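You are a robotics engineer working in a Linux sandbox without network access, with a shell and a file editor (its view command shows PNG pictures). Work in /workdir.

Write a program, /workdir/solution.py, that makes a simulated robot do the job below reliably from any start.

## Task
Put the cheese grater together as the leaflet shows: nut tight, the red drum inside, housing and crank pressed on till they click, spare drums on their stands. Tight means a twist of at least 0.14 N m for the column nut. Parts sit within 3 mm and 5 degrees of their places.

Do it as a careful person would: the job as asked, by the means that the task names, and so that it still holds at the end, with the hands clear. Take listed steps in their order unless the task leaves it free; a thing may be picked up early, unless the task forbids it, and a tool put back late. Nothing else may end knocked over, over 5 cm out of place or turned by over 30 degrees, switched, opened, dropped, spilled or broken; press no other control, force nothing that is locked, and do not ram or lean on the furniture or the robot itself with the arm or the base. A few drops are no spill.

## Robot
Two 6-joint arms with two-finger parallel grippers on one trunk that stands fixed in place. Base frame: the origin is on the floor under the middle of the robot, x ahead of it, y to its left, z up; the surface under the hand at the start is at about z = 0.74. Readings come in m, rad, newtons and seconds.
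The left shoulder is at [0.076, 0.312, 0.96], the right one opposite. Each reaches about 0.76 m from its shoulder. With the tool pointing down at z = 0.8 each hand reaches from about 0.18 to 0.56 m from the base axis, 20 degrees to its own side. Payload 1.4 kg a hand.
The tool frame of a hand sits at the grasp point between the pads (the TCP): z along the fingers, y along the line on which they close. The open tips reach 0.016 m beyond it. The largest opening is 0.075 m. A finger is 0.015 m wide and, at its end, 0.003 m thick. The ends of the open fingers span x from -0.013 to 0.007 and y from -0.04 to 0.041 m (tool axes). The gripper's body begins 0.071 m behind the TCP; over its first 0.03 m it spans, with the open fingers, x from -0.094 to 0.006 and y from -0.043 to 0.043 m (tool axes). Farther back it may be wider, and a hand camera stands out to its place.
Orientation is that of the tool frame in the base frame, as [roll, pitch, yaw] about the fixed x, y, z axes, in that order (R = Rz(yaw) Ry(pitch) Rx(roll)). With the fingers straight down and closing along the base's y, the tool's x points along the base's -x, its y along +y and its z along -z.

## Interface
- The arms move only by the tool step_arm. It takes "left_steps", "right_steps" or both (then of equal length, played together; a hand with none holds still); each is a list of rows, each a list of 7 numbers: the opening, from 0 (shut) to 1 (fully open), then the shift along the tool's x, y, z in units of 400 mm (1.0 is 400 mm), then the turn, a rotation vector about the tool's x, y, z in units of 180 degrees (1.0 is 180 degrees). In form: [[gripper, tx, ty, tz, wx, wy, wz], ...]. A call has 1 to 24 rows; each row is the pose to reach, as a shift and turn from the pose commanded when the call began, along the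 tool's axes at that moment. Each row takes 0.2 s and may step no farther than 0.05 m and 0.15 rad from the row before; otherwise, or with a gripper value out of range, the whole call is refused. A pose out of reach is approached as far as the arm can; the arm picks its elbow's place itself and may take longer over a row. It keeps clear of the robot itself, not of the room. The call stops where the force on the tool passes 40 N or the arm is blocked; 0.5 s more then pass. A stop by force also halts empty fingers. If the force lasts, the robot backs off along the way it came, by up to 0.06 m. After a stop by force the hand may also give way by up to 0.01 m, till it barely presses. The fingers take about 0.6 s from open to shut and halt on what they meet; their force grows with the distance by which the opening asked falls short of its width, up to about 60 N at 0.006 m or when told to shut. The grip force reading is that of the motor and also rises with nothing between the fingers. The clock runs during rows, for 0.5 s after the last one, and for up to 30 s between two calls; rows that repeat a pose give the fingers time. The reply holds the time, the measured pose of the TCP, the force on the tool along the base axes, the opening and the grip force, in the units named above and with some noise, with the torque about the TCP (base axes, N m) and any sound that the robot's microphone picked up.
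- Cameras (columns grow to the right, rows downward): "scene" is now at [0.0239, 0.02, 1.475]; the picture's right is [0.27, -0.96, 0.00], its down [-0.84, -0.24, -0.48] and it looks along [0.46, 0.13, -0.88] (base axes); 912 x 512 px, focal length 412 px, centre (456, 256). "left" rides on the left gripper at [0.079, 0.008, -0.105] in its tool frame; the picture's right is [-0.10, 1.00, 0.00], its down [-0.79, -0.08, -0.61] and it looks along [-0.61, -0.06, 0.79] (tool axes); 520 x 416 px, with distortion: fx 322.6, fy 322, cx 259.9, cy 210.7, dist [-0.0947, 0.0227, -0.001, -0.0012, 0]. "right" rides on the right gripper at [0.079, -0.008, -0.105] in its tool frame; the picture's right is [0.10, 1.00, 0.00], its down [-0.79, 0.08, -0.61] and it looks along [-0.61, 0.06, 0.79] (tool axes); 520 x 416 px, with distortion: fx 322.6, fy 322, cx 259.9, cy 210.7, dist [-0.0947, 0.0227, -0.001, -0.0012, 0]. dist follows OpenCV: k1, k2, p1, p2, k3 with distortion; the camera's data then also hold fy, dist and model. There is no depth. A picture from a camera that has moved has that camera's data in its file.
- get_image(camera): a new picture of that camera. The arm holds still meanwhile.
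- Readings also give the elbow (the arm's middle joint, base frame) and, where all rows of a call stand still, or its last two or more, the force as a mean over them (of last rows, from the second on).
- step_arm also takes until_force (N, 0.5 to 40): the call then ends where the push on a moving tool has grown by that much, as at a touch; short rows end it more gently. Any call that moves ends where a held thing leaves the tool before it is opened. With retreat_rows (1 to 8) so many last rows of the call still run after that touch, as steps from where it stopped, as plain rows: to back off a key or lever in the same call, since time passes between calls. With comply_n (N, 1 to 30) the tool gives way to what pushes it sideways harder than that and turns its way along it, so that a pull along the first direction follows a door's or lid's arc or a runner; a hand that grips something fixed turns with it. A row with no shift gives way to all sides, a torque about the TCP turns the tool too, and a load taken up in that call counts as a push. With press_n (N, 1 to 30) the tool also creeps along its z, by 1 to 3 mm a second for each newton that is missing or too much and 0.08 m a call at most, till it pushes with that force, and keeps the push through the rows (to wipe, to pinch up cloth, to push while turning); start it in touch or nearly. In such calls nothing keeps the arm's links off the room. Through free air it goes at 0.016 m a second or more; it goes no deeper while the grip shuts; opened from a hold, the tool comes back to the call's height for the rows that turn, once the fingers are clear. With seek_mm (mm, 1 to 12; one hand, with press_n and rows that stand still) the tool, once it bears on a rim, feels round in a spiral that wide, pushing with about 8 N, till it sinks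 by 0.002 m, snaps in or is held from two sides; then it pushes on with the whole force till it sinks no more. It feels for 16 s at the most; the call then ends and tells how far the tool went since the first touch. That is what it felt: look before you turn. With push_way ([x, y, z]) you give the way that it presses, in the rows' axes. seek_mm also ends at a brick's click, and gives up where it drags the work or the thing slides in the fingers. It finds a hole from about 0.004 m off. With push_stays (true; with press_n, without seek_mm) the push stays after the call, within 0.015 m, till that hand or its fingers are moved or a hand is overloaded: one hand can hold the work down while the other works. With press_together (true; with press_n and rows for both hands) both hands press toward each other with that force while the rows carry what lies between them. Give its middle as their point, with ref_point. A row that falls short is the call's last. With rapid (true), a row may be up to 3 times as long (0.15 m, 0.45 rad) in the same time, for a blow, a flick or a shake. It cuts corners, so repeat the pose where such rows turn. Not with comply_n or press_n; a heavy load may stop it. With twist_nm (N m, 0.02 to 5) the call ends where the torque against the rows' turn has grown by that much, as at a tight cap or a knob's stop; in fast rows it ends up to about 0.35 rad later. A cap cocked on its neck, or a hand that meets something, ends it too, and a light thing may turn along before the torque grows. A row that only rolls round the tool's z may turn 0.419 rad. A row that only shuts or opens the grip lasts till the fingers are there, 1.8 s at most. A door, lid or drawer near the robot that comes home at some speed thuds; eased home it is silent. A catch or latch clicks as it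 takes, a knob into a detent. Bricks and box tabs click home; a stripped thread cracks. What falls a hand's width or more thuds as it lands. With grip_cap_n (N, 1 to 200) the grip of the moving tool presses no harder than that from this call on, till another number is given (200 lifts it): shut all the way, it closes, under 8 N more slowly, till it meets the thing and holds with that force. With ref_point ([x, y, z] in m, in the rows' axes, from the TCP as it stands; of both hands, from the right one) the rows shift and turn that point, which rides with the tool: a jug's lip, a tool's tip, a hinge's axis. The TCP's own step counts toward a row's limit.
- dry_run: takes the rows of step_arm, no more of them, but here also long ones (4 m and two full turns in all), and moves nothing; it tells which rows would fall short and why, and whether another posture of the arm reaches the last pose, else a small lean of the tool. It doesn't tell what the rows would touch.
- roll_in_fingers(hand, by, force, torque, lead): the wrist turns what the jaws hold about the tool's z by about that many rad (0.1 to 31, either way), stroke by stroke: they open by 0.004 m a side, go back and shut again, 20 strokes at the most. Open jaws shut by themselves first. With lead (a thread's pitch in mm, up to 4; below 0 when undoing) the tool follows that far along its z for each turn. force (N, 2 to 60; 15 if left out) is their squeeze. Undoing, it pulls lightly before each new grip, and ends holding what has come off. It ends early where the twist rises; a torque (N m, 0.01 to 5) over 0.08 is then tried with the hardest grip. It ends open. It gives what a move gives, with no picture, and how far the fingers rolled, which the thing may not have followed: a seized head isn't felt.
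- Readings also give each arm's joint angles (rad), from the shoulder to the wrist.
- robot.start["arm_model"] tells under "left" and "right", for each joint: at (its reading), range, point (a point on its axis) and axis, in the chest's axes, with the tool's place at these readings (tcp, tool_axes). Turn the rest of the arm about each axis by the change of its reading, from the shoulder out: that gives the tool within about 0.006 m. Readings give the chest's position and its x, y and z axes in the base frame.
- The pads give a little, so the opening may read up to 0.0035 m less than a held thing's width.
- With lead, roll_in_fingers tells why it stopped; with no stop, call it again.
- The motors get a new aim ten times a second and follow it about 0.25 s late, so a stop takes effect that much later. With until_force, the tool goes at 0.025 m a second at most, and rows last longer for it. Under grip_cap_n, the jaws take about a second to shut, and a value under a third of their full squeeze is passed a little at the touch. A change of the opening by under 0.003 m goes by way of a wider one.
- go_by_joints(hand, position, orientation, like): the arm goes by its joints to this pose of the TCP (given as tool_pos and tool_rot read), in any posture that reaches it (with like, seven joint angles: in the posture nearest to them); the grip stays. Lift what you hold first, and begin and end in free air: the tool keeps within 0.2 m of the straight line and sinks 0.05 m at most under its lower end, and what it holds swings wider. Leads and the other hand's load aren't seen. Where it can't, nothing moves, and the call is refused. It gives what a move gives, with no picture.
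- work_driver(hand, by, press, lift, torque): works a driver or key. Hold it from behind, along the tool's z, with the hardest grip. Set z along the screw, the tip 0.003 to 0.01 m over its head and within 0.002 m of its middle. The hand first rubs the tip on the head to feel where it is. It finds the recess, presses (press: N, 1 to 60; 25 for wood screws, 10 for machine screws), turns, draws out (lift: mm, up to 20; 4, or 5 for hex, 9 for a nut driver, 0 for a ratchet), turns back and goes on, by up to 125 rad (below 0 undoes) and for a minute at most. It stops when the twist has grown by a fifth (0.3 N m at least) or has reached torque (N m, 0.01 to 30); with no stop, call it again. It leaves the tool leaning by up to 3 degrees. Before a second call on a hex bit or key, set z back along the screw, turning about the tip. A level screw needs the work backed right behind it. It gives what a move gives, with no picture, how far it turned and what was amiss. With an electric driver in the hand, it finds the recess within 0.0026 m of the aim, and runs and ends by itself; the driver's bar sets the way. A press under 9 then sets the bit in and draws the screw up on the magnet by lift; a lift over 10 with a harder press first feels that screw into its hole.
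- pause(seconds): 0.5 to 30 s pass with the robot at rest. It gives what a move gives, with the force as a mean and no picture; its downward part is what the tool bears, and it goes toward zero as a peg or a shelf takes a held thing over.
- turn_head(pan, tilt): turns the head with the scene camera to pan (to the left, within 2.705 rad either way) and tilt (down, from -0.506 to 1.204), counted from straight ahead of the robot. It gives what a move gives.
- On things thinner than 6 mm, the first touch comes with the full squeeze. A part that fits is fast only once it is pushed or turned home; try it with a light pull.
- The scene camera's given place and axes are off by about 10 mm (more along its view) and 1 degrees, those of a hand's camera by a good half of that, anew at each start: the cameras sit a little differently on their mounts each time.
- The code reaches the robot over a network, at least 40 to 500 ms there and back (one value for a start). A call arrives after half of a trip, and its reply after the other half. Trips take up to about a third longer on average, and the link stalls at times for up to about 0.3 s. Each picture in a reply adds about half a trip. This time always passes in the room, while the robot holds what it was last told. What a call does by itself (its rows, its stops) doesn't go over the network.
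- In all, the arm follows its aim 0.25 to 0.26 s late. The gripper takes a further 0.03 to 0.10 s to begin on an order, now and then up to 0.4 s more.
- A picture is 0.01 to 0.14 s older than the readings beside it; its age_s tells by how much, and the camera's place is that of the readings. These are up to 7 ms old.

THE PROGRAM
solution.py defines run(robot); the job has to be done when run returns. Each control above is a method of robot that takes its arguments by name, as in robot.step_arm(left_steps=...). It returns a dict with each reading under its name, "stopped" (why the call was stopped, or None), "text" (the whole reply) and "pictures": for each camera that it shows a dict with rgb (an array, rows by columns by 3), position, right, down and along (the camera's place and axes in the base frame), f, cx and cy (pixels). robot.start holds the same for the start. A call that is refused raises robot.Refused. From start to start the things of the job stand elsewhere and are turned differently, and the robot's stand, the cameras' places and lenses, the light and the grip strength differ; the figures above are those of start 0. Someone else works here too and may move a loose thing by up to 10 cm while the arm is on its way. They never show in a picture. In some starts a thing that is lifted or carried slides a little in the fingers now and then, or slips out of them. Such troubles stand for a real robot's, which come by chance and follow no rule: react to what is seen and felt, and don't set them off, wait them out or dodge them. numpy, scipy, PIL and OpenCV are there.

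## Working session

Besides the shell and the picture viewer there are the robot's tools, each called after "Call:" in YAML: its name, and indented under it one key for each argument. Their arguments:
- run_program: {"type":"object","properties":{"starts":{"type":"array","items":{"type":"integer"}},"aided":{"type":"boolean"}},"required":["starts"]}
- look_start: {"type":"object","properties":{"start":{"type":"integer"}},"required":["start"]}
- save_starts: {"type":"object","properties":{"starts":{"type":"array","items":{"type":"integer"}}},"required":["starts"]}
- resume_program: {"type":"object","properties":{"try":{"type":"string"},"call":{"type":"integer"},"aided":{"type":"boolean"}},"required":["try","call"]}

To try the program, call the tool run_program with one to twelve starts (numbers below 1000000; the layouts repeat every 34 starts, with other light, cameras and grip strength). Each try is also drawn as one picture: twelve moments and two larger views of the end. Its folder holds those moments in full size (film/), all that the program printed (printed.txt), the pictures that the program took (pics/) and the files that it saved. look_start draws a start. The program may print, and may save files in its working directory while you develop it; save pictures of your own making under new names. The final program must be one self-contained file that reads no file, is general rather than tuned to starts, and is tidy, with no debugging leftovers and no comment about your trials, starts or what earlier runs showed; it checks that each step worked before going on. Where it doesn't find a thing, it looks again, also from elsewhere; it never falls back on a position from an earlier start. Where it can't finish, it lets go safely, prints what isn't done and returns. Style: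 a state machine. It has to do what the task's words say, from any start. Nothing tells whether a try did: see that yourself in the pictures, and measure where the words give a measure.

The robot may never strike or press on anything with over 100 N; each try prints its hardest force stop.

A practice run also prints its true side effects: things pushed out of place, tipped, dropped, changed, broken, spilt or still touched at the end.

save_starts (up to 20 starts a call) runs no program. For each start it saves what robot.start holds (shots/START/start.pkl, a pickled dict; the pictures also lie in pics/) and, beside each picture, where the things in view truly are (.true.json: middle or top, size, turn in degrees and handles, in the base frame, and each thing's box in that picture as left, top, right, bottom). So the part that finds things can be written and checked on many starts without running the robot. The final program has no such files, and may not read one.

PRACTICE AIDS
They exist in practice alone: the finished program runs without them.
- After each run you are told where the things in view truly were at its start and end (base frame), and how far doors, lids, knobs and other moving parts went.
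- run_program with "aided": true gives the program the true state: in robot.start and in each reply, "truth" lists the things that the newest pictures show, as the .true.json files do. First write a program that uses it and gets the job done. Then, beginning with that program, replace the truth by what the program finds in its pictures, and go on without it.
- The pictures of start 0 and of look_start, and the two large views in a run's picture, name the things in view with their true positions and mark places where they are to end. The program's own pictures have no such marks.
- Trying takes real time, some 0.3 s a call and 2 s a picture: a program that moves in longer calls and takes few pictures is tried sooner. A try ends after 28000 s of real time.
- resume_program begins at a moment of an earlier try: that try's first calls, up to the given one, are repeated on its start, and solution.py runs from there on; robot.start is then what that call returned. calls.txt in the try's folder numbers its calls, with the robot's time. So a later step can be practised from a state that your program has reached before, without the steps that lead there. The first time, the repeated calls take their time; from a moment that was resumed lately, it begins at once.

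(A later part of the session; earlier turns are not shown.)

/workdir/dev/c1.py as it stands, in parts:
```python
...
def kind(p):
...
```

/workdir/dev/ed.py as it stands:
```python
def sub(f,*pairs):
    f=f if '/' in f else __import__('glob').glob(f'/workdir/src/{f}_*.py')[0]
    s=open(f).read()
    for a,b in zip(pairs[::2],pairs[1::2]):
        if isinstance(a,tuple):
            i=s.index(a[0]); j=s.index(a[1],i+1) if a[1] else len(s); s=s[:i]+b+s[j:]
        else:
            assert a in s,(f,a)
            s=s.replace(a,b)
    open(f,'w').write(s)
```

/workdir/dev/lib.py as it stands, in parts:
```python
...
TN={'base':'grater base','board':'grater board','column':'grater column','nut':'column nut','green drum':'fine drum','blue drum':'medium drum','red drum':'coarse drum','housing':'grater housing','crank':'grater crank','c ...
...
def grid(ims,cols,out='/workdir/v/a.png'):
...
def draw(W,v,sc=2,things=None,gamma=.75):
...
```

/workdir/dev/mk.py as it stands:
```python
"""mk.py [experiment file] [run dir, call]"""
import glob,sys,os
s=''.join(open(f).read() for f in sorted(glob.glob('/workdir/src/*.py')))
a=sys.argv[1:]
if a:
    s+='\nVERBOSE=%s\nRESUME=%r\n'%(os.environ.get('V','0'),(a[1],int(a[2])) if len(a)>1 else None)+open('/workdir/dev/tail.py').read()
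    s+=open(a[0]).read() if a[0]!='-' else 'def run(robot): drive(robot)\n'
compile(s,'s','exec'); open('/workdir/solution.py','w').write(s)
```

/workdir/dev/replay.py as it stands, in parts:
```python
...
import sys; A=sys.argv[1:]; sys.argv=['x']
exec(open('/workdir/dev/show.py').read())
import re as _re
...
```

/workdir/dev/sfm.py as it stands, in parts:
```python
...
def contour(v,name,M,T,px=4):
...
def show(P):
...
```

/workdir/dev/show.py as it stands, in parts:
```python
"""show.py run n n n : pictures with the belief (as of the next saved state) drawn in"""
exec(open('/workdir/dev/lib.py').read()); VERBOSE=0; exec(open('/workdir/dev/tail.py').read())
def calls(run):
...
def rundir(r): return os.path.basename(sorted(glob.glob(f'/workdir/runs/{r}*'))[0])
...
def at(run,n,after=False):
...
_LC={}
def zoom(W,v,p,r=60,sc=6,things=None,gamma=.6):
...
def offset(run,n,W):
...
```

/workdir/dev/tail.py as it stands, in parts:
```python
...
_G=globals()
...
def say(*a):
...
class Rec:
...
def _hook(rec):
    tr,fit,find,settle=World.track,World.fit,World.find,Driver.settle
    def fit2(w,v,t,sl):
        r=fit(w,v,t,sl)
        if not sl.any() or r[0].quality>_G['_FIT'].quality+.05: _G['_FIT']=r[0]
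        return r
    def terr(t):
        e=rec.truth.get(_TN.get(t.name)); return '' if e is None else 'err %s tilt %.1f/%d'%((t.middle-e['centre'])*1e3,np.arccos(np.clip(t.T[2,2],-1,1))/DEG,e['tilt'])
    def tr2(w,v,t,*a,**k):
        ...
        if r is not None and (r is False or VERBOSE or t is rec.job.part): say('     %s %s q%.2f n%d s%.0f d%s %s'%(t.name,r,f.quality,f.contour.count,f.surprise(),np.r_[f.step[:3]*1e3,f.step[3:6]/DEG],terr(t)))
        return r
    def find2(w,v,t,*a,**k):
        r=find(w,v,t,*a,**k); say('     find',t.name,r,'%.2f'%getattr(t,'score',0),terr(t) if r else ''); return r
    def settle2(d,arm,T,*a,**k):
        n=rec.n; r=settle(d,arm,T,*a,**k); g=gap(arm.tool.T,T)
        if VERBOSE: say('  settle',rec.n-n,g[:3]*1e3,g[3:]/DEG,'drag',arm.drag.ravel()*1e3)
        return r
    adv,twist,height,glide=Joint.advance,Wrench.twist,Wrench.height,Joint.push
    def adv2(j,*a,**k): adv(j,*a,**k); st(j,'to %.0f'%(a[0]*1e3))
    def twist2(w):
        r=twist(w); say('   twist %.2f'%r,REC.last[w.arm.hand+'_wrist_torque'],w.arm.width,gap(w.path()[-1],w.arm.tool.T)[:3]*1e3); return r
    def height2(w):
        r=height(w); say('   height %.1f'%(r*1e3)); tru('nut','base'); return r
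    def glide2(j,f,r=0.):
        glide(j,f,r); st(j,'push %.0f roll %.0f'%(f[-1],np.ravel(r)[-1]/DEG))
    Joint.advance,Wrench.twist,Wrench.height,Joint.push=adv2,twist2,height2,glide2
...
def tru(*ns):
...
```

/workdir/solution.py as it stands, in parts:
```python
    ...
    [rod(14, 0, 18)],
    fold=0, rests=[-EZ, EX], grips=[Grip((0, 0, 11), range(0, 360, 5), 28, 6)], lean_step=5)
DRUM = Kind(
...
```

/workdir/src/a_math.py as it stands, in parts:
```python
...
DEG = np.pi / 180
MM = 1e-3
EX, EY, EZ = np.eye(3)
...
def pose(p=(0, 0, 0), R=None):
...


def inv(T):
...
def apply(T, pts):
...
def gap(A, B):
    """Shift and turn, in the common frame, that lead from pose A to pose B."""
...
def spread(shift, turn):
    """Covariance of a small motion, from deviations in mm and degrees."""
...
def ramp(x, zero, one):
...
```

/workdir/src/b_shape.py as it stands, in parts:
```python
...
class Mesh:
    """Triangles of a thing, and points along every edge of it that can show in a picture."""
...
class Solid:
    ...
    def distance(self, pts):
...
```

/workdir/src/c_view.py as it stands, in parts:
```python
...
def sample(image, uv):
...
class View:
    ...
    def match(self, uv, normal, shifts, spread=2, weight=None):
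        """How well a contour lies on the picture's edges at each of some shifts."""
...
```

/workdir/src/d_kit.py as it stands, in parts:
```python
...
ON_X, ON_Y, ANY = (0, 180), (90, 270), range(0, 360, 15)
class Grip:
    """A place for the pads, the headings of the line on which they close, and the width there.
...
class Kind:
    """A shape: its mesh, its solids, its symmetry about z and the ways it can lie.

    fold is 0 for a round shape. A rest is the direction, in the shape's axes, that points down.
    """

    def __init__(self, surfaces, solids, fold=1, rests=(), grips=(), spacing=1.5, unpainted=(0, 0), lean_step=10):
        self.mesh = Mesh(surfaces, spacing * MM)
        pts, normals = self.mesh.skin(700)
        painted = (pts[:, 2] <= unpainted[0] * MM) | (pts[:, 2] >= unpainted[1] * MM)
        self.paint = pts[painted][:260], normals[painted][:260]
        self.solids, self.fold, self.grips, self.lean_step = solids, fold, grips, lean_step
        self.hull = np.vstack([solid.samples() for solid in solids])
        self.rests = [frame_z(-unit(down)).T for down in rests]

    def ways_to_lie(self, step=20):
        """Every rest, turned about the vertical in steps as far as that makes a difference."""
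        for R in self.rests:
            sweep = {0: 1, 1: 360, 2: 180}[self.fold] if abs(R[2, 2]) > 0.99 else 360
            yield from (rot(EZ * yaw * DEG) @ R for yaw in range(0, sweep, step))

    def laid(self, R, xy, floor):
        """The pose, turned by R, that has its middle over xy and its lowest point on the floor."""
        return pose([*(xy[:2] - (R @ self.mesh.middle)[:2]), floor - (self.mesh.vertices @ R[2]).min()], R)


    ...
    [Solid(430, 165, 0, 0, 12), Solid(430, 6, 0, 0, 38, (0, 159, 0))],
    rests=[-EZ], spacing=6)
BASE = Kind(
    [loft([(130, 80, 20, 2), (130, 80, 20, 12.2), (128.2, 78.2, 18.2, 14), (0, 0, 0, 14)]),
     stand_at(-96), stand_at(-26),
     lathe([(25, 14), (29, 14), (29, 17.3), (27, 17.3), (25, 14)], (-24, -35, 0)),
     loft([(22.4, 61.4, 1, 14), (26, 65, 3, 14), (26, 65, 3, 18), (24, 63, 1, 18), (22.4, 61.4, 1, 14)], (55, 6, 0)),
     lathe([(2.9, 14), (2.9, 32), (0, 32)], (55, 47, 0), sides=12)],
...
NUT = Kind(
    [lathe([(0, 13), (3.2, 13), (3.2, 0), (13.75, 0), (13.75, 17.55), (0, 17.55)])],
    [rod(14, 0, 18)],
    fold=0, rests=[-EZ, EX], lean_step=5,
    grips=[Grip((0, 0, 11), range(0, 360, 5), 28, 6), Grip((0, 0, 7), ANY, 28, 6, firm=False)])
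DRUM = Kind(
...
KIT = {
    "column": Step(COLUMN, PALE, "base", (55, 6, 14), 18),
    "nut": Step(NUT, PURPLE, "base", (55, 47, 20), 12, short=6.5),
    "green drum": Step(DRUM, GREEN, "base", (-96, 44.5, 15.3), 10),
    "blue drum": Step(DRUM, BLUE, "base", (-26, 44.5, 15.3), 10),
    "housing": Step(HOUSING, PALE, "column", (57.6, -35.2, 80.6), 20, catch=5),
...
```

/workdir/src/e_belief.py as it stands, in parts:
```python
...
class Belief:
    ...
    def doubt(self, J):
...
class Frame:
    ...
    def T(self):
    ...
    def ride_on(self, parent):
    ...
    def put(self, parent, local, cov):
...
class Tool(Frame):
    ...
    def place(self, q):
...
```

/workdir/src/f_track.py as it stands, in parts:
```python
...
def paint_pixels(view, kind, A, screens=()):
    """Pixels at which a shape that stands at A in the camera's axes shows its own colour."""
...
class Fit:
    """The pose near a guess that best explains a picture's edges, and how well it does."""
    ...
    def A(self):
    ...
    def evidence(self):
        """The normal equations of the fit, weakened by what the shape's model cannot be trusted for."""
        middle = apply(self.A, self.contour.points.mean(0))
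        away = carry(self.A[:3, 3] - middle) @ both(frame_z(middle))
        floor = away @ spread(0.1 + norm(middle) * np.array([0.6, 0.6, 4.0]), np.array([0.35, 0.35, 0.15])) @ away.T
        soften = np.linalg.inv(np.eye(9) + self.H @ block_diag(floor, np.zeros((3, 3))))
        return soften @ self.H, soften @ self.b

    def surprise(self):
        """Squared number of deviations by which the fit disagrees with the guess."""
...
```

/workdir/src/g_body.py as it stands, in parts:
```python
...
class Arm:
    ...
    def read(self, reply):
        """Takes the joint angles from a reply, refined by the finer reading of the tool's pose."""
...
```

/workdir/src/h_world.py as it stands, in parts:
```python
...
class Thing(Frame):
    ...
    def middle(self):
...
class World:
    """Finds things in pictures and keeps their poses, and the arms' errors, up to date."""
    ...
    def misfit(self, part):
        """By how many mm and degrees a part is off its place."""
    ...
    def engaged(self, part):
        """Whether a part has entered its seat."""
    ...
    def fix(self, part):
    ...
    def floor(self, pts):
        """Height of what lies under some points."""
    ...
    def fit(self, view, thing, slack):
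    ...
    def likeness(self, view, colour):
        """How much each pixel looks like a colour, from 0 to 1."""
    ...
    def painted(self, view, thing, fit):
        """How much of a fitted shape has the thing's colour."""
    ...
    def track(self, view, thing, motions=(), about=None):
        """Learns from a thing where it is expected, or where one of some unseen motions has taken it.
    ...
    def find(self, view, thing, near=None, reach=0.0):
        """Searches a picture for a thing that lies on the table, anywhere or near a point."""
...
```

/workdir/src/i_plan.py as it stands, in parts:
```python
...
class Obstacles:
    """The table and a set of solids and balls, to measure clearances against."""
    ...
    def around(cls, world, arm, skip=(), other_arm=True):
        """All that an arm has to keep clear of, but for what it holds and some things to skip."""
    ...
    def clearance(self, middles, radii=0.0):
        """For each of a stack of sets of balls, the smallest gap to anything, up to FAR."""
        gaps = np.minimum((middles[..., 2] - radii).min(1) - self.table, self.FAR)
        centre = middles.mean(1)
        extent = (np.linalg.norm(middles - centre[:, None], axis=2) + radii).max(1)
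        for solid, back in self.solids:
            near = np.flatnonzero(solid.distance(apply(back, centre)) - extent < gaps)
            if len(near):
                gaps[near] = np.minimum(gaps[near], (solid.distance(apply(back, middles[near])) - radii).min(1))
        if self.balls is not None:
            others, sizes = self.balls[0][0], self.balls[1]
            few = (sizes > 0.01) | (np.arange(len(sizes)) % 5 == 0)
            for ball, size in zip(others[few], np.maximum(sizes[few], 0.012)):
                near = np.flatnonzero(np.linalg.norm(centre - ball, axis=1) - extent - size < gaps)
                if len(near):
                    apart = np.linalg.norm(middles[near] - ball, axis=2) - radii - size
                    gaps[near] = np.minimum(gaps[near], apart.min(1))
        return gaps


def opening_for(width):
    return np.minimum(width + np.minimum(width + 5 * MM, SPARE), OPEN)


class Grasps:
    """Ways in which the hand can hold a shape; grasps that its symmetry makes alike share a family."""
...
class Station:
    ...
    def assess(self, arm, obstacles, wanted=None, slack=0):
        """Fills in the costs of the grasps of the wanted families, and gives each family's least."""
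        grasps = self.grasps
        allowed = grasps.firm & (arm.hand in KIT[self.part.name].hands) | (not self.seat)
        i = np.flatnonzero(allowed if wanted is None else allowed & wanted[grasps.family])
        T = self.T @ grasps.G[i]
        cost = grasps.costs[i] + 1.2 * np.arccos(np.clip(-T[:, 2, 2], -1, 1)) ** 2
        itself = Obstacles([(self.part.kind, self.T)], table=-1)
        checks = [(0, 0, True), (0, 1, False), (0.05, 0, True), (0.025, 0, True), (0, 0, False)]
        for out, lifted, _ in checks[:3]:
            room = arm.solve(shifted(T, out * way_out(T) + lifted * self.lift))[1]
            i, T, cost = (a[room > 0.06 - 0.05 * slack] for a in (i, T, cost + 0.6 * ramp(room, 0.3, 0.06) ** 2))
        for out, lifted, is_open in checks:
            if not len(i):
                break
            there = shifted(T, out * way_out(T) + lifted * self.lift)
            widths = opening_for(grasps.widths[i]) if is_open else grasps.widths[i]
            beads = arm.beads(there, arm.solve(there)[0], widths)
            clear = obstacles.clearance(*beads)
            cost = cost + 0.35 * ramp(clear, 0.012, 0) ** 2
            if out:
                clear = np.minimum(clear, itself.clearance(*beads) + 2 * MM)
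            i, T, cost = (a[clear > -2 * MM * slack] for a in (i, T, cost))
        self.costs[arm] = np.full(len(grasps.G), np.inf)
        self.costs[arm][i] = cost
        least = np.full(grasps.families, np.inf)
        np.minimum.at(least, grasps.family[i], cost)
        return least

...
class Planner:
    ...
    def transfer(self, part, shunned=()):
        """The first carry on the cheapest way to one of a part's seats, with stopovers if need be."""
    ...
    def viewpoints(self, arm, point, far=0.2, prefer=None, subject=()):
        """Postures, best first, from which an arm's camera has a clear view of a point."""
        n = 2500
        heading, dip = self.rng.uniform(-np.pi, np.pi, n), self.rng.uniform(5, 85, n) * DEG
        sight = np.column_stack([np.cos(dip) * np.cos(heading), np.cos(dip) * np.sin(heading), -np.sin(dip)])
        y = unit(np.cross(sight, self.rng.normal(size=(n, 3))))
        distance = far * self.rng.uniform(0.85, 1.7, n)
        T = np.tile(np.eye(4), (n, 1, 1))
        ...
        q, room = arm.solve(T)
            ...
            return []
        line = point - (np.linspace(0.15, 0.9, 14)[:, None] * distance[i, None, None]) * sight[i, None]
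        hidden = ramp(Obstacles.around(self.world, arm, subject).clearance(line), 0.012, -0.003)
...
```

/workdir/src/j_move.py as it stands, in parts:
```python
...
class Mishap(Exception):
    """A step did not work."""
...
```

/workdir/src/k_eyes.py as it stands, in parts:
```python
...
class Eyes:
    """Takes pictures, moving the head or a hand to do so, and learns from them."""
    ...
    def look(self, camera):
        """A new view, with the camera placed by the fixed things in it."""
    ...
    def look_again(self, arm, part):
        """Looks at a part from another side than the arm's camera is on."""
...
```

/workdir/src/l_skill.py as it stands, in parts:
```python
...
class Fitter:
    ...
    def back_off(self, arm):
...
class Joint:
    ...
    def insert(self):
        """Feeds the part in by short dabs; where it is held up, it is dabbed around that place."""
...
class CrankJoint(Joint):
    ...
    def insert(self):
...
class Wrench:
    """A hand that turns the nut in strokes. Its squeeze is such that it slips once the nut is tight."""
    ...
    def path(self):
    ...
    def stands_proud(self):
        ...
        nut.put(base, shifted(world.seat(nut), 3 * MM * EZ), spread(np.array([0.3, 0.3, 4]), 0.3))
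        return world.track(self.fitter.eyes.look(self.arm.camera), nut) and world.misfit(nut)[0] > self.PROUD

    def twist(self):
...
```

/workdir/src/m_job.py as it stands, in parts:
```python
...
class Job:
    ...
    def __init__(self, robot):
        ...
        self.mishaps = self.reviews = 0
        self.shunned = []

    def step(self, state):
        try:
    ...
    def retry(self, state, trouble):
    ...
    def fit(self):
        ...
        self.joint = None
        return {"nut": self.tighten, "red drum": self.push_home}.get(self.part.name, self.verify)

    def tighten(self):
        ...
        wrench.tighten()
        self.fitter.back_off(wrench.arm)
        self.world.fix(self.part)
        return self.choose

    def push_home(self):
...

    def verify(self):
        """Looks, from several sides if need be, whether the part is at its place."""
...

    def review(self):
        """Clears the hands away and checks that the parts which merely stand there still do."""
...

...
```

```bash
cd /workdir; cat > /tmp/p2.py <<'E'
import sys; sys.path.insert(0,'/workdir/dev')
from ed import sub
sub('d','''    fold=0, rests=[-EZ, EX], lean_step=5,
    grips=[Grip((0, 0, 11), range(0, 360, 5), 28, 6), Grip((0, 0, 7), ANY, 28, 6, firm=False)])''',
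'''    fold=0, rests=[-EZ, EX], grips=[Grip((0, 0, 11), range(0, 360, 5), 28, 6)], lean_step=5)''',
'(55, 47, 20), 12, short=6.5','(55, 47, 20.3), 12, short=6.3',
'''    fold is 0 for a round shape. A rest is the direction, in the shape's axes, that points down.
    """

    def __init__(self, surfaces, solids, fold=1, rests=(), grips=(), spacing=1.5, unpainted=(0, 0), lean_step=10):
        self.mesh = Mesh(surfaces, spacing * MM)
''','''    fold is 0 for a round shape. A rest is the direction, in the shape's axes, that points down.
    The wider the spacing of its edge points, the less exact a mesh is taken to be.
    """

    def __init__(self, surfaces, solids, fold=1, rests=(), grips=(), spacing=1.5, unpainted=(0, 0), lean_step=10):
        self.mesh, self.roughness = Mesh(surfaces, spacing * MM), max(1.0, spacing / 1.5)
''',
'''    rests=[-EZ], spacing=6)
BASE''','''    rests=[-EZ], spacing=3.5)
BASE''')
sub('f','''        soften = np.linalg.inv(np.eye(9) + self.H @ block_diag(floor, np.zeros((3, 3))))''',
'''        soften = np.linalg.inv(np.eye(9) + self.H @ block_diag(self.kind.roughness ** 2 * floor, np.zeros((3, 3))))''')
sub('l','''        return world.track(self.fitter.eyes.look(self.arm.camera), nut) and world.misfit(nut)[0] > self.PROUD
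''','''        seen = world.track(self.fitter.eyes.look(self.arm.camera), nut)
        nut.ride_on(None)
        return seen and world.misfit(nut)[0] > self.PROUD
''')
sub('m','''        self.shunned = []

''','''        self.shunned, self.tight = [], False

''',
'''        self.fitter.back_off(wrench.arm)
        self.world.fix(self.part)
        return self.choose
''','''        self.tight = True
        self.fitter.back_off(wrench.arm)
        return self.verify
''',
('    def verify(self):','    def review'),
'''    def is_home(self):
        shift, turn = self.world.misfit(self.part)
        if self.part.kind is NUT:
            return self.tight and shift < Wrench.PROUD
        return shift < 2.6 and turn < 4 and (self.driver.latched or not KIT[self.part.name].catch)

    def verify(self):
        """Looks, from several sides if need be, whether the part is at its place."""
        world, part, arm, seen = self.world, self.part, self.transfer.arm, False
        for attempt in range(3):
            view = self.eyes.look_again(arm, part) if attempt else self.eyes.look(arm.camera)
            if view is not None and world.track(view, part, [spread(3, 3), spread(8, 8)], pose(part.middle)):
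                seen = True
                if self.is_home():
                    world.fix(part)
                    return self.choose
        if not seen:
            part.known = False
            raise Mishap(f"the {part.name} is not seen at its place")
        nearly = world.engaged(part) and world.misfit(part)[0] < 20
        return self.retry(self.last_touch(self.plan) if nearly else self.plan, f"the {part.name} is not home")

''',
'''        return {"nut": self.tighten, "red drum": self.push_home}.get(self.part.name, self.verify)
''','''        return self.last_touch(self.verify)

    def last_touch(self, otherwise):
        """The state that takes the part home once the hand has let go of it, if it needs one."""
        return {"nut": self.tighten, "red drum": self.push_home}.get(self.part.name, otherwise)
''')
sub('i','''        self.costs[arm] = np.full(len(grasps.G), np.inf)
''','''        if len(i):
            cost = cost + 0.6 * obstacles.hide(apply(self.T, self.part.kind.mesh.middle) + self.lift,
                                               (T @ arm.camera.local)[:, :3, 3] + self.lift)
        self.costs[arm] = np.full(len(grasps.G), np.inf)
''',
'''        return gaps


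def opening_for''','''        return gaps

    def hide(self, point, eyes):
        """How far, from 0 to 1, a point is hidden from each of some places."""
        return ramp(self.clearance(point + np.linspace(0.12, 0.9, 14)[:, None] * (eyes - point)[:, None]), 0.012, -0.003)


def opening_for''',
('        line = point - (np.linspace(0.15',None),
'''        hidden = Obstacles.around(self.world, arm, subject).hide(point, point - distance[i, None] * sight[i])
        return q[i[np.argsort(cost[i] + 3 * hidden)]]
''')
sub('/workdir/dev/tail.py','Wrench.height','Wrench.stands_proud',"say('   height %.1f'%(r*1e3)); tru('nut','base')","say('   height %.1f'%w.world.misfit(w.nut)[0],r); tru('nut')",
('    def fit2(w,v,t,sl):','    def terr'),'''    def fit2(w,v,t,sl):
        r=fit(w,v,t,sl)
        if not sl.any(): _G['_FS']=[]
        _G['_FS'].append((r[0].quality*(1+.5*w.painted(v,t,r[0]))-.075*len(_G['_FS']),r[0])); _G['_FIT']=max(_G['_FS'],key=lambda p:p[0])[1]
        return r
''')
E
python3 /tmp/p2.py; python3 dev/mk.py -; cat dev/replay.py; cat dev/c3.py; cat dev/show.py | head -60
```

```text
"""replay.py 'run globs' [part] : replays pick..first dab with present code, prints error of the part relative to its support"""
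import sys; A=sys.argv[1:]; sys.argv=['x']
exec(open('/workdir/dev/show.py').read())
import re as _re
class Stop(Exception): pass
class Play:
    class Refused(Exception): pass
    def __init__(s,L,n,end): s.L,s.n,s.end=L,n,end; s.last=[L[k][3] for k in sorted(L) if k<=n and L[k][0]!='get_image'][-1]; s.tr={}
    def __getattr__(s,name):
        def f(**kw):
            if name=='get_image':
                while s.L[s.n+1][0]!='get_image' or s.L[s.n+1][2]!=kw:
                    s.n+=1
                    if s.n>=s.end: raise Stop
                    if s.L[s.n][0]!='get_image':
                        s.last=s.L[s.n][3]
                        for a in s.job.world.arms: a.read(s.last)
                s.n+=1; r=s.L[s.n][3]; tr=r.get('truth') or []; tr=tr['things'] if isinstance(tr,dict) else tr; s.tr={t['name']:t for t in tr}
                return r
            if s.n>=s.end: raise Stop
            want='grip_cap_n' in kw
            if want:
                while 'grip_cap_n' not in s.L[s.n+1][2] and s.L[s.n+1][0]!='get_image': s.n+=1
            if s.L[s.n+1][0]!='get_image' and ('grip_cap_n' in s.L[s.n+1][2])==want: s.n+=1; s.last=s.L[s.n][3]
            return s.last
        return f
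Planner.path=lambda s,a,g,w:[g]
def cases(globs):
    for r in sorted(x for g in globs.split(',') for x in glob.glob(f'/workdir/runs/{g}*')):
        pick=None; state=None
        for l in open(r+'/o.txt'):
            m=_re.match(r'== #(\d+) .*cpu=\d+ (\w+) ?(.*)',l)
            if m:
                state=m[2]
                if state=='pick': pick=(int(m[1]),m[3])
            m=_re.match(r'  #(\d+) pic',l)
            if m and state=='fit' and pick and ' pic '+hand in l: yield os.path.basename(r),pick[0],int(m[1]),pick[1]; pick=None
            if l.startswith('   plan'): hand=l.split()[1]
def replay(r,n,end):
    if r not in _LC: _LC.clear(); _LC[r]=calls(r)
    P=Play(_LC[r],n,end); job,name=load(f'/workdir/runs/{r}/s{n:03d}.pkl',P); P.job=job; st=getattr(job,name)
    try:
        while st.__name__ in ('pick','carry','fit'): st=st()
    except Stop: pass
    except Mishap as m: return job,P,str(m)
    return job,P,None
if __name__=='__main__':
  E={}
  for r,n,end,part in cases(A[0]):
    if len(A)>1 and part not in A[1].split(','): continue
    job,P,bad=replay(r,n,end); W=job.world; p=job.part
    if bad or TN[part] not in P.tr: print(r,n,part,bad); continue
    e=(p.middle-P.tr[TN[part]]['centre']-offset(r,end,W))*1e3; E.setdefault(part,[]).append((r[-2:],e))
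  for k,v in E.items():
    e=np.array([x[1] for x in v]); print(k,'mean',e.mean(0),'sd',e.std(0),' '.join('%s:%s'%(a,','.join('%.1f'%x for x in b)) for a,b in v if np.abs(b-np.median(e,0)).max()>1.3))
"""c3.py run name n n n: find near the truth"""
import sys; A_=sys.argv[1:]; sys.argv=['x']
exec(open('/workdir/dev/show.py').read())
ims=[]
for n in map(int,A_[2:]):
    W,v,tr=at(A_[0],n,True); c=W.parts[A_[1]]; e=tr.get(TN[c.name])
    if not e: print(n,'no truth'); continue
    off=offset(A_[0],n,W)
    c.known=False; c.put(None,c.T,spread(0,0)); t0=time.time()
    ok=W.find(v,c,e['centre']+off+[.008,-.008,0]) if v.camera is not W.head else W.find(v,c)
    print(n,v.camera.name,ok,'%.2f q%.2f'%(c.score,getattr(c,'sighting',0)),err(c,e)-np.r_[off*1e3,0,0],'%.1fs'%(time.time()-t0))
    ims.append(zoom(W,v,c.middle,*((90,2) if v.camera is not W.head else (30,6)),[c],.8))
grid(ims,min(4,len(ims)))
"""show.py run n n n : pictures with the belief (as of the next saved state) drawn in"""
exec(open('/workdir/dev/lib.py').read()); VERBOSE=0; exec(open('/workdir/dev/tail.py').read())
def calls(run):
    f=open(f'/workdir/runs/{run}/log.pkl','rb'); out={}
    while True:
        try: e=pickle.load(f)
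        except Exception: return out
        out[e[1]]=e
def rundir(r): return os.path.basename(sorted(glob.glob(f'/workdir/runs/{r}*'))[0])
def world_at(run,n,after=False):
    if not after: return load(f'/workdir/runs/{run}/w{n:03d}.pkl')
    fs=sorted((int(os.path.basename(f)[1:-4])+(.5 if '/s' in f[-10:] else 0),f) for f in glob.glob(f'/workdir/runs/{run}/[sw][0-9]*.pkl'))
    f=([f for k,f in fs if k>n] or [fs[-1][1]])[0]; o=load(f); return o if isinstance(o,World) else o[0].world
if __name__=='__main__' and len(sys.argv)>2 and sys.argv[0].endswith('show.py'):
    run=rundir(sys.argv[1]); L=calls(run); ims=[]
    for a in sys.argv[2:]:
        raw=a.endswith('r'); n=int(a.rstrip('r')); c=L[n][2]['camera']; p=L[n][3]['pictures'][c]
        f=f'/workdir/runs/{run}/a{n:03d}.pkl'; W=load(f) if os.path.exists(f) else world_at(run,n)
        cam={x.name:x for x in [W.head]+[a.camera for a in W.arms]}[c]; v=W.view(cam,p)
        im=draw(W,v,1.7 if len(sys.argv)>3 else 2.4,things=[W.leaflet] if raw else None)
        if c=='scene' and len(sys.argv)>3: im=im[150:721,333:1217]
        ims.append(im)
    grid(ims,min(2,len(ims)))
def at(run,n,after=False):
    run=rundir(run); L=_LC.setdefault(run,None) or _LC.__setitem__(run,calls(run)) or _LC[run]
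    W=load(f'/workdir/runs/{run}/{"a" if after else "w"}{n:03d}.pkl'); c=L[n][2]['camera']; cam={x.name:x for x in [W.head]+[a.camera for a in W.arms]}[c]
    tr=L[n][3].get('truth') or []; tr=tr['things'] if isinstance(tr,dict) else tr
    return W,W.view(cam,L[n][3]['pictures'][c]),{t['name']:t for t in tr}
_LC={}
def zoom(W,v,p,r=60,sc=6,things=None,gamma=.6):
    im=draw(W,v,sc,things,gamma); im=cv2.copyMakeBorder(im,r*sc,r*sc,r*sc,r*sc,0); u=np.clip(v.pixel(p),0,v.size-1).astype(int)*sc
    return im[u[1]:u[1]+2*r*sc,u[0]:u[0]+2*r*sc]
def offset(run,n,W):
    L=_LC[rundir(run)]
    for k in sorted(L,key=lambda k:abs(k-n)):
        tr=L[k][3].get('truth') or []; tr=tr['things'] if isinstance(tr,dict) else tr
        for t in tr:
            if t['name']=='grater base' and L[k][0]=='get_image': return apply(W.base.T,[0,0,.016])-t['centre']
```

```bash
cd /workdir; cat dev/lib.py | head -60; cat > dev/bf.py <<'E'
"""bf.py globs [parts]: replays inspect pictures with present code"""
import sys; A=sys.argv[1:]; sys.argv=['x']
exec(open('/workdir/dev/show.py').read())
import re as _re
def cases(globs):
    for r in sorted(x for g in globs.split(',') for x in glob.glob(f'/workdir/runs/{g}*')):
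        if not os.path.exists(r+'/o.txt'): continue
        state=last=None
        for l in open(r+'/o.txt'):
            m=_re.match(r'== #(\d+) .*cpu=\d+ (\w+) ?(.*)',l)
            if m:
                if state=='inspect' and last: yield os.path.basename(r),last,part
                state,part,last=m[2],m[3],None
            m=_re.match(r'  #(\d+) pic',l)
            if m: last=int(m[1])
class One:
    def __init__(s,r): s.r=r
    def get_image(s,camera): return s.r
def relook(r,n):
    if r not in _LC: _LC.clear()
    W,v,tr=at(r,n); e=Eyes(One(_LC[r][n][3]),W,None,None); e.head_moved=False
    log={}; t0=World.track
    def t1(w,v,t,*a,**k):
        f=w.fit(v,t,spread(0,0))[0] if t is w.board else None
        x=t0(w,v,t,*a,**k); log[t.name]=(x,f); return x
    World.track=t1; v=e.look(v.camera); World.track=t0
    return W,v,tr,log
if __name__=='__main__':
  E=[]; B=[]
  for r,n,part in cases(A[0]):
    if len(A)>1 and part not in A[1].split(','): continue
    try: W,v,tr,log=relook(r,n)
    except Exception as x: print(r,n,repr(x)[:80]); continue
    p=W.parts[part]; e=tr.get(TN[part])
    if not e: continue
    ok=W.find(v,p,p.middle) or W.find(v,p,p.middle,.12)
    d=(p.middle-e['centre']-offset(r,n,W))*1e3; tilt=np.arccos(np.clip(p.T[2,2],-1,1))/DEG
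    if part=='crank': tilt=abs(90-tilt)
    x,f=log['board']; B.append(x); E.append(np.r_[d,tilt-e['tilt']])
    if not ok or np.abs(d).max()>6 or abs(tilt-e['tilt'])>4 or x is False:
        print(r,n,part,ok,'%.2f'%p.score,d,'tilt %.0f/%d'%(tilt,e['tilt']),'board',x,'q%.2f n%d sh%.2f'%(f.quality,f.contour.count,f.contour.share),'s%.0f'%f.surprise() if f.visible else '')
  print(len(E),'median abs',np.median(np.abs(E),0),'board',{x:B.count(x) for x in set(B)})
E
time OMP_NUM_THREADS=1 python3 dev/bf.py 024,025,031
```

```text
import glob,os,pickle,sys,time,json
for f in sorted(glob.glob('/workdir/src/*.py')): exec(compile(open(f).read(),f,'exec'))
np.set_printoptions(precision=2,suppress=True,linewidth=200)
def Z(x,y,z,a): return pose([x,y,z],rot(EZ*a*DEG))
TN={'base':'grater base','board':'grater board','column':'grater column','nut':'column nut','green drum':'fine drum','blue drum':'medium drum','red drum':'coarse drum','housing':'grater housing','crank':'grater crank','chute':'feed chute','pusher':'food pusher','cup':'catch cup'}
KN=dict(zip(TN,[BASE,BOARD,COLUMN,NUT,DRUM,DRUM,DRUM,HOUSING,CRANK,CHUTE,PUSHER,CUP]))
def truths(s):
    T={}
    for c in ['scene','left','right']:
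        for t in json.load(open(f'/workdir/shots/{s}/pics/000_{c}.true.json'))['things']: T[t['name']]=t
    c=T['coarse drum']['centre']
    T.setdefault('grater base',dict(centre=[c[0]+.145,c[1]-.22,.768],yaw=-90,tilt=0,size=[.26,.16,.032]))
    T.setdefault('grater board',dict(centre=[c[0]+.09,c[1]-.22,.759],yaw=-90,tilt=0,size=[.86,.33,.038]))
    return T
def truepose(n,t):
    if n=='red drum': return pose(t['centre'],rot(EX*np.pi/2))@pose([0,0,-.0495])
    if n=='crank': return pose(t['centre'],rot(EX*np.pi/2))@pose([-.0275,0,-.028])
    if t['tilt']>1: return None
    return Z(*t['centre'],t['yaw'])@pose([0,0,-t['size'][2]/2])
def grid(ims,cols,out='/workdir/v/a.png'):
    ims=list(ims)
    while len(ims)%cols: ims.append(ims[0]*0)
    cv2.imwrite(out,np.vstack([np.hstack(ims[i:i+cols]) for i in range(0,len(ims),cols)]))
def draw(W,v,sc=2,things=None,gamma=.75):
    im=cv2.resize(v.rgb[...,::-1],None,fx=sc,fy=sc,interpolation=cv2.INTER_CUBIC); im=(255*(im/255.)**gamma).astype(np.uint8)
    for t in things or W.things:
        A=inv(v.T)@t.T; c=Contour(v,t.kind,A,W.screens(v.camera,t))
        if c.count:
            for u in c.pixels(A)[0]: cv2.circle(im,tuple(np.round(((u+.5)*sc-.5)*16).astype(int)),12,(255,255,0),-1,cv2.LINE_AA,4)
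    return im
def err(th,t):
    e=(th.middle-t['centre'])*1e3; tilt=np.arccos(np.clip(th.T[2,2],-1,1))/DEG-t['tilt']; f=th.kind.fold
    yaw=wrap((np.arctan2(th.T[1,0],th.T[0,0])-t['yaw']*DEG)*f)/f/DEG if f and t['tilt']<30 else 0
    return np.r_[e,tilt,yaw]
def fakeworld(s):
    d=pickle.load(open(f'/workdir/shots/{s}/start.pkl','rb')); T=truths(s); W=World(d)
    for a in W.arms: a.q=REST.copy(); a.tool.follow(a.q)
    for t in [W.base,W.board,*W.parts.values()]:
        e=T.get(TN[t.name])
        if e is None: continue
        P=truepose(t.name,e)
        if P is None:
            R=min(t.kind.rests,key=lambda R:abs(np.arccos(R[2,2])/DEG-e['tilt'])); P=t.kind.laid(rot(EZ*e['yaw']*DEG)@R,np.array(e['centre']),e['foot_top_z'][0] if e['tilt']>30 else .752)
        t.put(None,P,spread(0,0)); t.known=True
    W.leaflet.put(None,W.base.T@pickle.load(open('/workdir/dev/leaf.pkl','rb')).get(s,pose([0,.18,-.012])),spread(0,0)); W.leaflet.known=True
    return W
024_start37 169 housing False 0.62 [ 59.  -49.4  -2. ] tilt 1/0 board True q0.87 n340 sh0.36 s5
024_start37 233 crank True 1.23 [-0.5 -0.6  0.2] tilt 0/90 board None q0.92 n100 sh0.09 s0
024_start44 233 crank True 1.21 [-2.1  1.5  0.2] tilt 0/90 board None q0.92 n96 sh0.09 s0
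024_start55 228 crank True 1.37 [ 0.1  0.3 -0.4] tilt 2/90 board None q0.76 n95 sh0.07 s1
024_start64 235 crank True 1.27 [ 0.3  0.8 -0.1] tilt 1/90 board True q0.96 n201 sh0.18 s0
025_start39 48 nut True 1.43 [ 6.6 -4.5 -0.8] tilt 2/0 board None q0.90 n71 sh0.06 s7
025_start39 240 crank True 1.28 [ 4.7 -3.   0.2] tilt 0/90 board None q0.91 n95 sh0.09 s0
025_start47 330 red drum True 1.11 [ 2.  -0.3  1.2] tilt 91/90 board False q0.81 n208 sh0.23 s48
025_start47 365 crank True 1.26 [ 1.8 -0.   0.5] tilt 1/90 board True q0.79 n333 sh0.37 s39
025_start49 240 crank True 1.27 [-0.2  1.  -0.3] tilt 1/90 board True q0.88 n216 sh0.18 s12
031_start40 52 nut True 1.30 [0.9 1.8 2.1] tilt 1/0 board False q0.64 n156 sh0.11 s45
031_start40 245 crank True 1.27 [ 0.5  0.4 -1.1] tilt 1/90 board False q0.66 n267 sh0.21 s65
031_start43 404 green drum True 1.12 [ 1.6  9.5 -0.2] tilt 93/93 board None q0.58 n97 sh0.09 s108
031_start43 546 crank True 1.34 [-1.4  1.8 -0. ] tilt 1/90 board True q0.97 n150 sh0.13 s0
031_start52 266 crank True 1.25 [-0.1  1.7  0.3] tilt 2/90 board True q0.75 n272 sh0.22 s4
031_start52 303 chute True 1.00 [12.3  3.3 -7.5] tilt 100/0 board True q0.69 n227 sh0.21 s23
031_start52 366 cup True 1.19 [7.3 2.5 1.5] tilt 0/0 board None q0.86 n103 sh0.11 s7
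031_start61 47 nut True 1.32 [0.  0.3 0.3] tilt 1/0 board False q0.76 n228 sh0.16 s51
031_start73 222 crank True 1.33 [ 3.8 -1.9 -0.2] tilt 2/90 board True q0.83 n248 sh0.27 s4
031_start73 308 cup True 1.07 [-6.4 -0.9  2.1] tilt 84/85 board None q0.85 n65 sh0.07 s13
031_start87 26 column True 1.18 [15.3  7.6 -8. ] tilt 6/0 board False q0.78 n128 sh0.11 s42
031_start87 33 column True 1.15 [16.8 -3.  -2.9] tilt 5/0 board True q0.54 n160 sh0.17 s34
031_start87 40 column True 1.24 [ 9.8 -2.  -0.3] tilt 3/0 board True q0.88 n198 sh0.19 s33
031_start87 68 nut True 1.14 [-0.3 -0.5  3.9] tilt 2/0 board False q0.54 n169 sh0.12 s113
031_start87 258 crank True 1.21 [ 2.7 -2.1  1.5] tilt 1/90 board True q0.89 n134 sh0.10 s4
144 median abs [2.  1.1 0.8 0.6] board {None: 27, True: 111, False: 6}
real	6m36.781s
user	6m34.713s
sys	0m1.115s
```

```bash
cd /workdir; cat > /tmp/b1.py <<'E'
import sys; sys.argv=['x']; __name__='x'
exec(open('/workdir/dev/bf.py').read())
ims=[]
for r,n in [('031_start40',52),('031_start40',245),('031_start87',26),('031_start87',68)]:
    W,v,tr,log=relook(r,n); f=log['board'][1]
    print(r,n,f.step[:3]*1e3,f.step[3:6]/DEG,np.sqrt(f.doubt.diagonal()[:3])*1e3,np.sqrt(f.doubt.diagonal()[3:6])/DEG,gap(W.base.T,W.board.T)*[1e3,1e3,1e3,57,57,57],tr.get('grater board',{}).get('centre'),tr.get('grater base',{}).get('centre'))
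    ims.append(draw(W,v,1.7))
grid(ims,2)
E
python3 /tmp/b1.py
```

```text
031_start40 52 [-1.7 -1.   1.3] [ 0.2 -0.4  0.1] [2.4 2.6 1.7] [0.4 0.3 0.3] [-54.    0.7 -12.    0.    0.   -0.1] [0.447, 0.112, 0.759] [0.502, 0.112, 0.768]
031_start40 245 [ 2.1  0.  -0.9] [ 0.   0.4 -0. ] [0.8 0.8 0.6] [0.1 0.1 0.1] [-53.6  -1.3 -12.    0.    0.   -0. ] [0.447, 0.112, 0.759] [0.502, 0.112, 0.768]
031_start87 26 [  0.6  10.1 -14.4] [ 0.4  3.7 -0. ] [3.5 5.  4.7] [0.6 0.7 0.4] [-55.   -0.6 -12.    0.    0.   -0.1] [0.397, -0.088, 0.759] [0.452, -0.088, 0.768]
031_start87 68 [-0.3  0.6  1.3] [0.2 0.2 0.2] [0.7 0.6 0.8] [0.2 0.2 0.1] [-55.7  -0.1 -12.    0.    0.    0.1] [0.397, -0.088, 0.759] [0.452, -0.088, 0.768]
```

View /workdir/v/a.png

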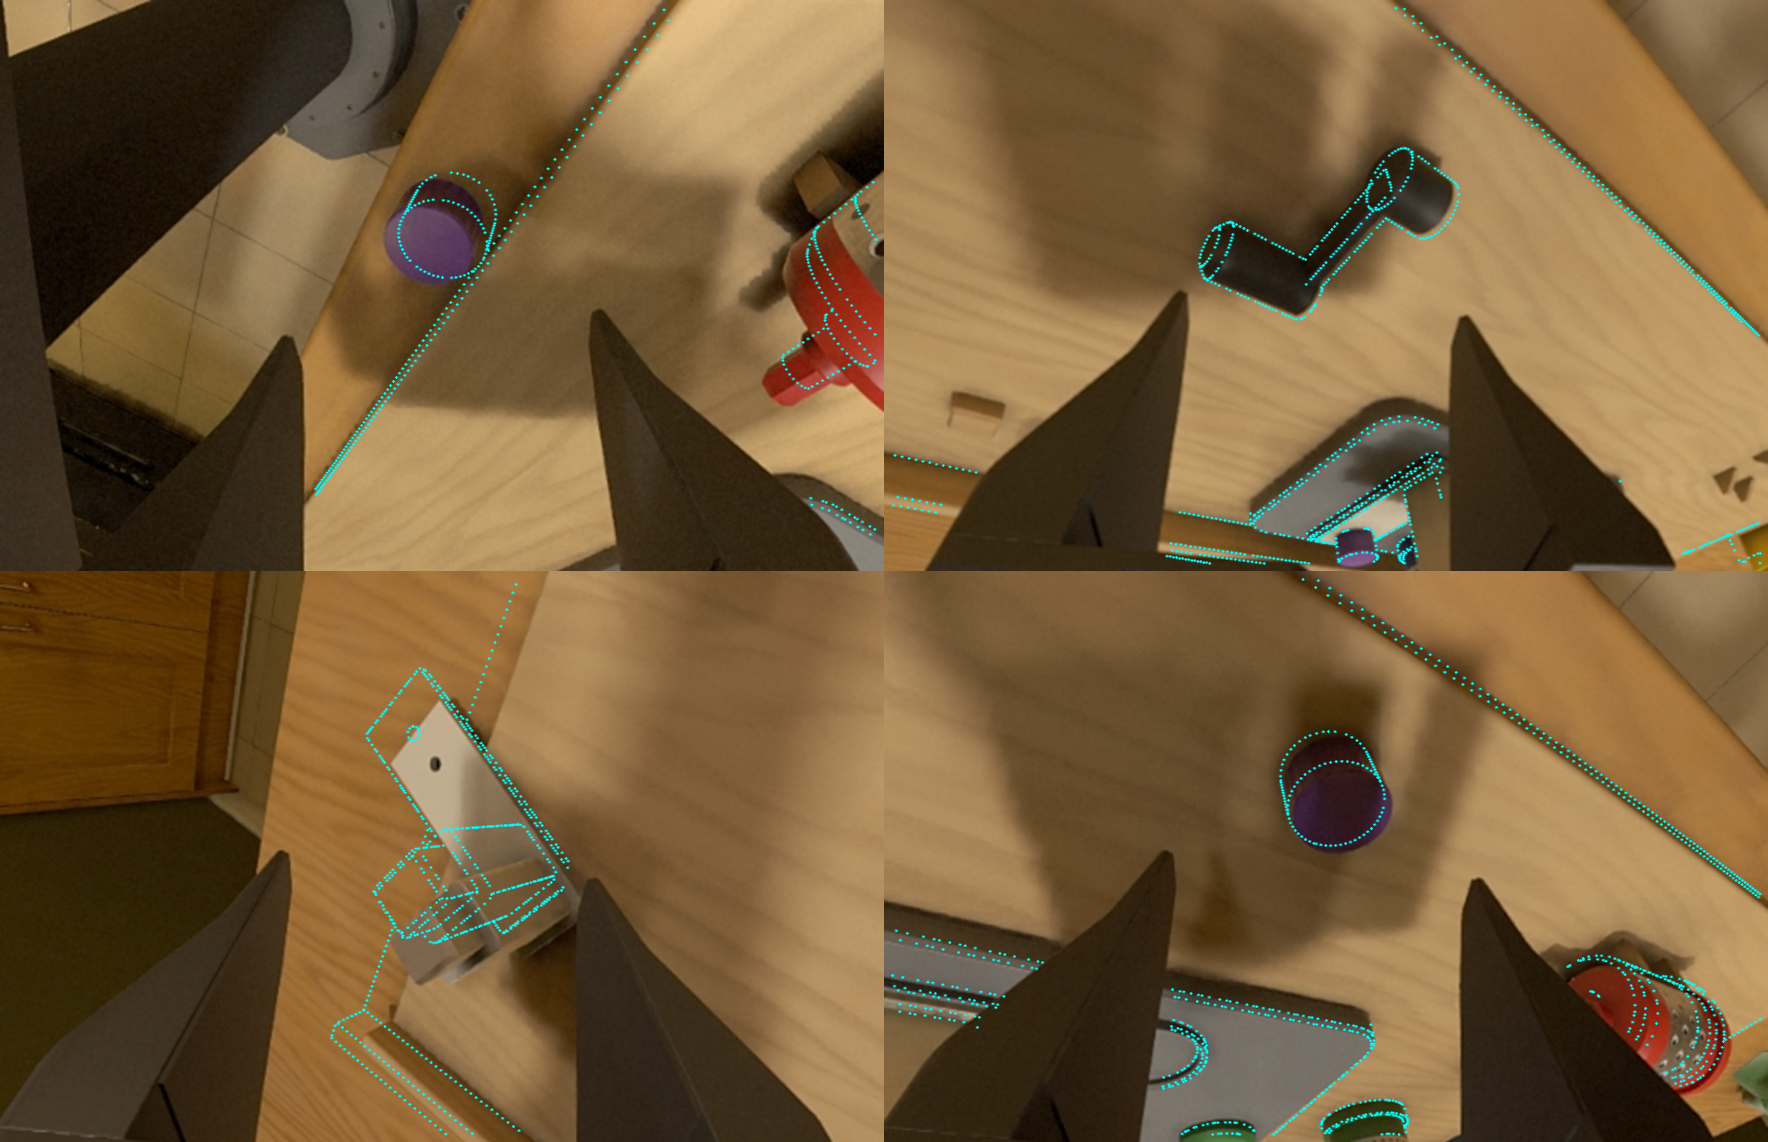

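```bash
cd /workdir; cat > dev/hy.py <<'E'
"""hy.py run n part: the hypotheses of find"""
import sys; B_=sys.argv[1:]; sys.argv=['x']; __name__='x'
exec(open('/workdir/dev/bf.py').read())
W,v,tr,log=relook(rundir(B_[0]),int(B_[1])); p=W.parts[B_[2]]; e=tr.get(TN[p.name]); print(e and (e['centre'],e['tilt'],e['yaw']))
fs=[]; F0=Fit.__init__
def F1(s,*a,**k): F0(s,*a,**k); fs.append(s)
Fit.__init__=F1; mid=p.middle.copy(); ok=W.find(v,p,*(() if v.camera is W.head else (mid,float(B_[3]) if len(B_)>3 else 0))); Fit.__init__=F0; print(ok,p.score,p.middle)
ims=[]; like=W.likeness(v,p.colour); mid=p.middle.copy()
for f in fs[:12]:
    p.put(None,v.T@f.A,spread(0,0)); pts=apply(p.T,p.kind.mesh.points); uv=paint_pixels(v,p.kind,f.A,f.screens)
    print('q%.2f n%d paint %.2f'%(f.quality,f.contour.count,sample(like,uv).mean() if len(uv) else 0),p.middle*1e3,'tilt %.0f clear %.1f'%(np.arccos(p.T[2,2])/DEG,(pts[:,2]-W.floor(pts)).min()*1e3))
    ims.append(zoom(W,v,mid,*((80,2) if v.camera is not W.head else (32,5)),[p],.8))
grid(ims,5)
E
python3 dev/hy.py 031_start52 303 chute
```

```text
([0.388, -0.454, 0.779], 0, -45.0)
True 1.001312017440796 [ 0.4 -0.5  0.8]
q0.39 n307 paint 0.89 [ 398.2 -456.2  770.9] tilt 91 clear -8.6
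q0.33 n350 paint 0.90 [ 395.6 -459.9  772.8] tilt 9 clear -11.5
q0.40 n252 paint 0.91 [ 396.6 -457.7  769.1] tilt 92 clear -12.2
q0.33 n360 paint 0.89 [ 395.4 -460.2  772.9] tilt 10 clear -11.8
q0.32 n443 paint 0.86 [ 391.7 -461.3  771.6] tilt 100 clear -12.1
q0.37 n368 paint 0.88 [ 399.8 -455.6  769.8] tilt 91 clear -10.6
q0.35 n354 paint 0.84 [ 378.6 -463.7  778.5] tilt 108 clear -3.1
q0.51 n148 paint 0.91 [ 396.  -459.   771.5] tilt 100 clear -12.5
q0.40 n315 paint 0.91 [ 397.9 -461.6  770.1] tilt 1 clear -9.4
q0.41 n253 paint 0.91 [ 396.5 -457.7  769.2] tilt 92 clear -11.9
```

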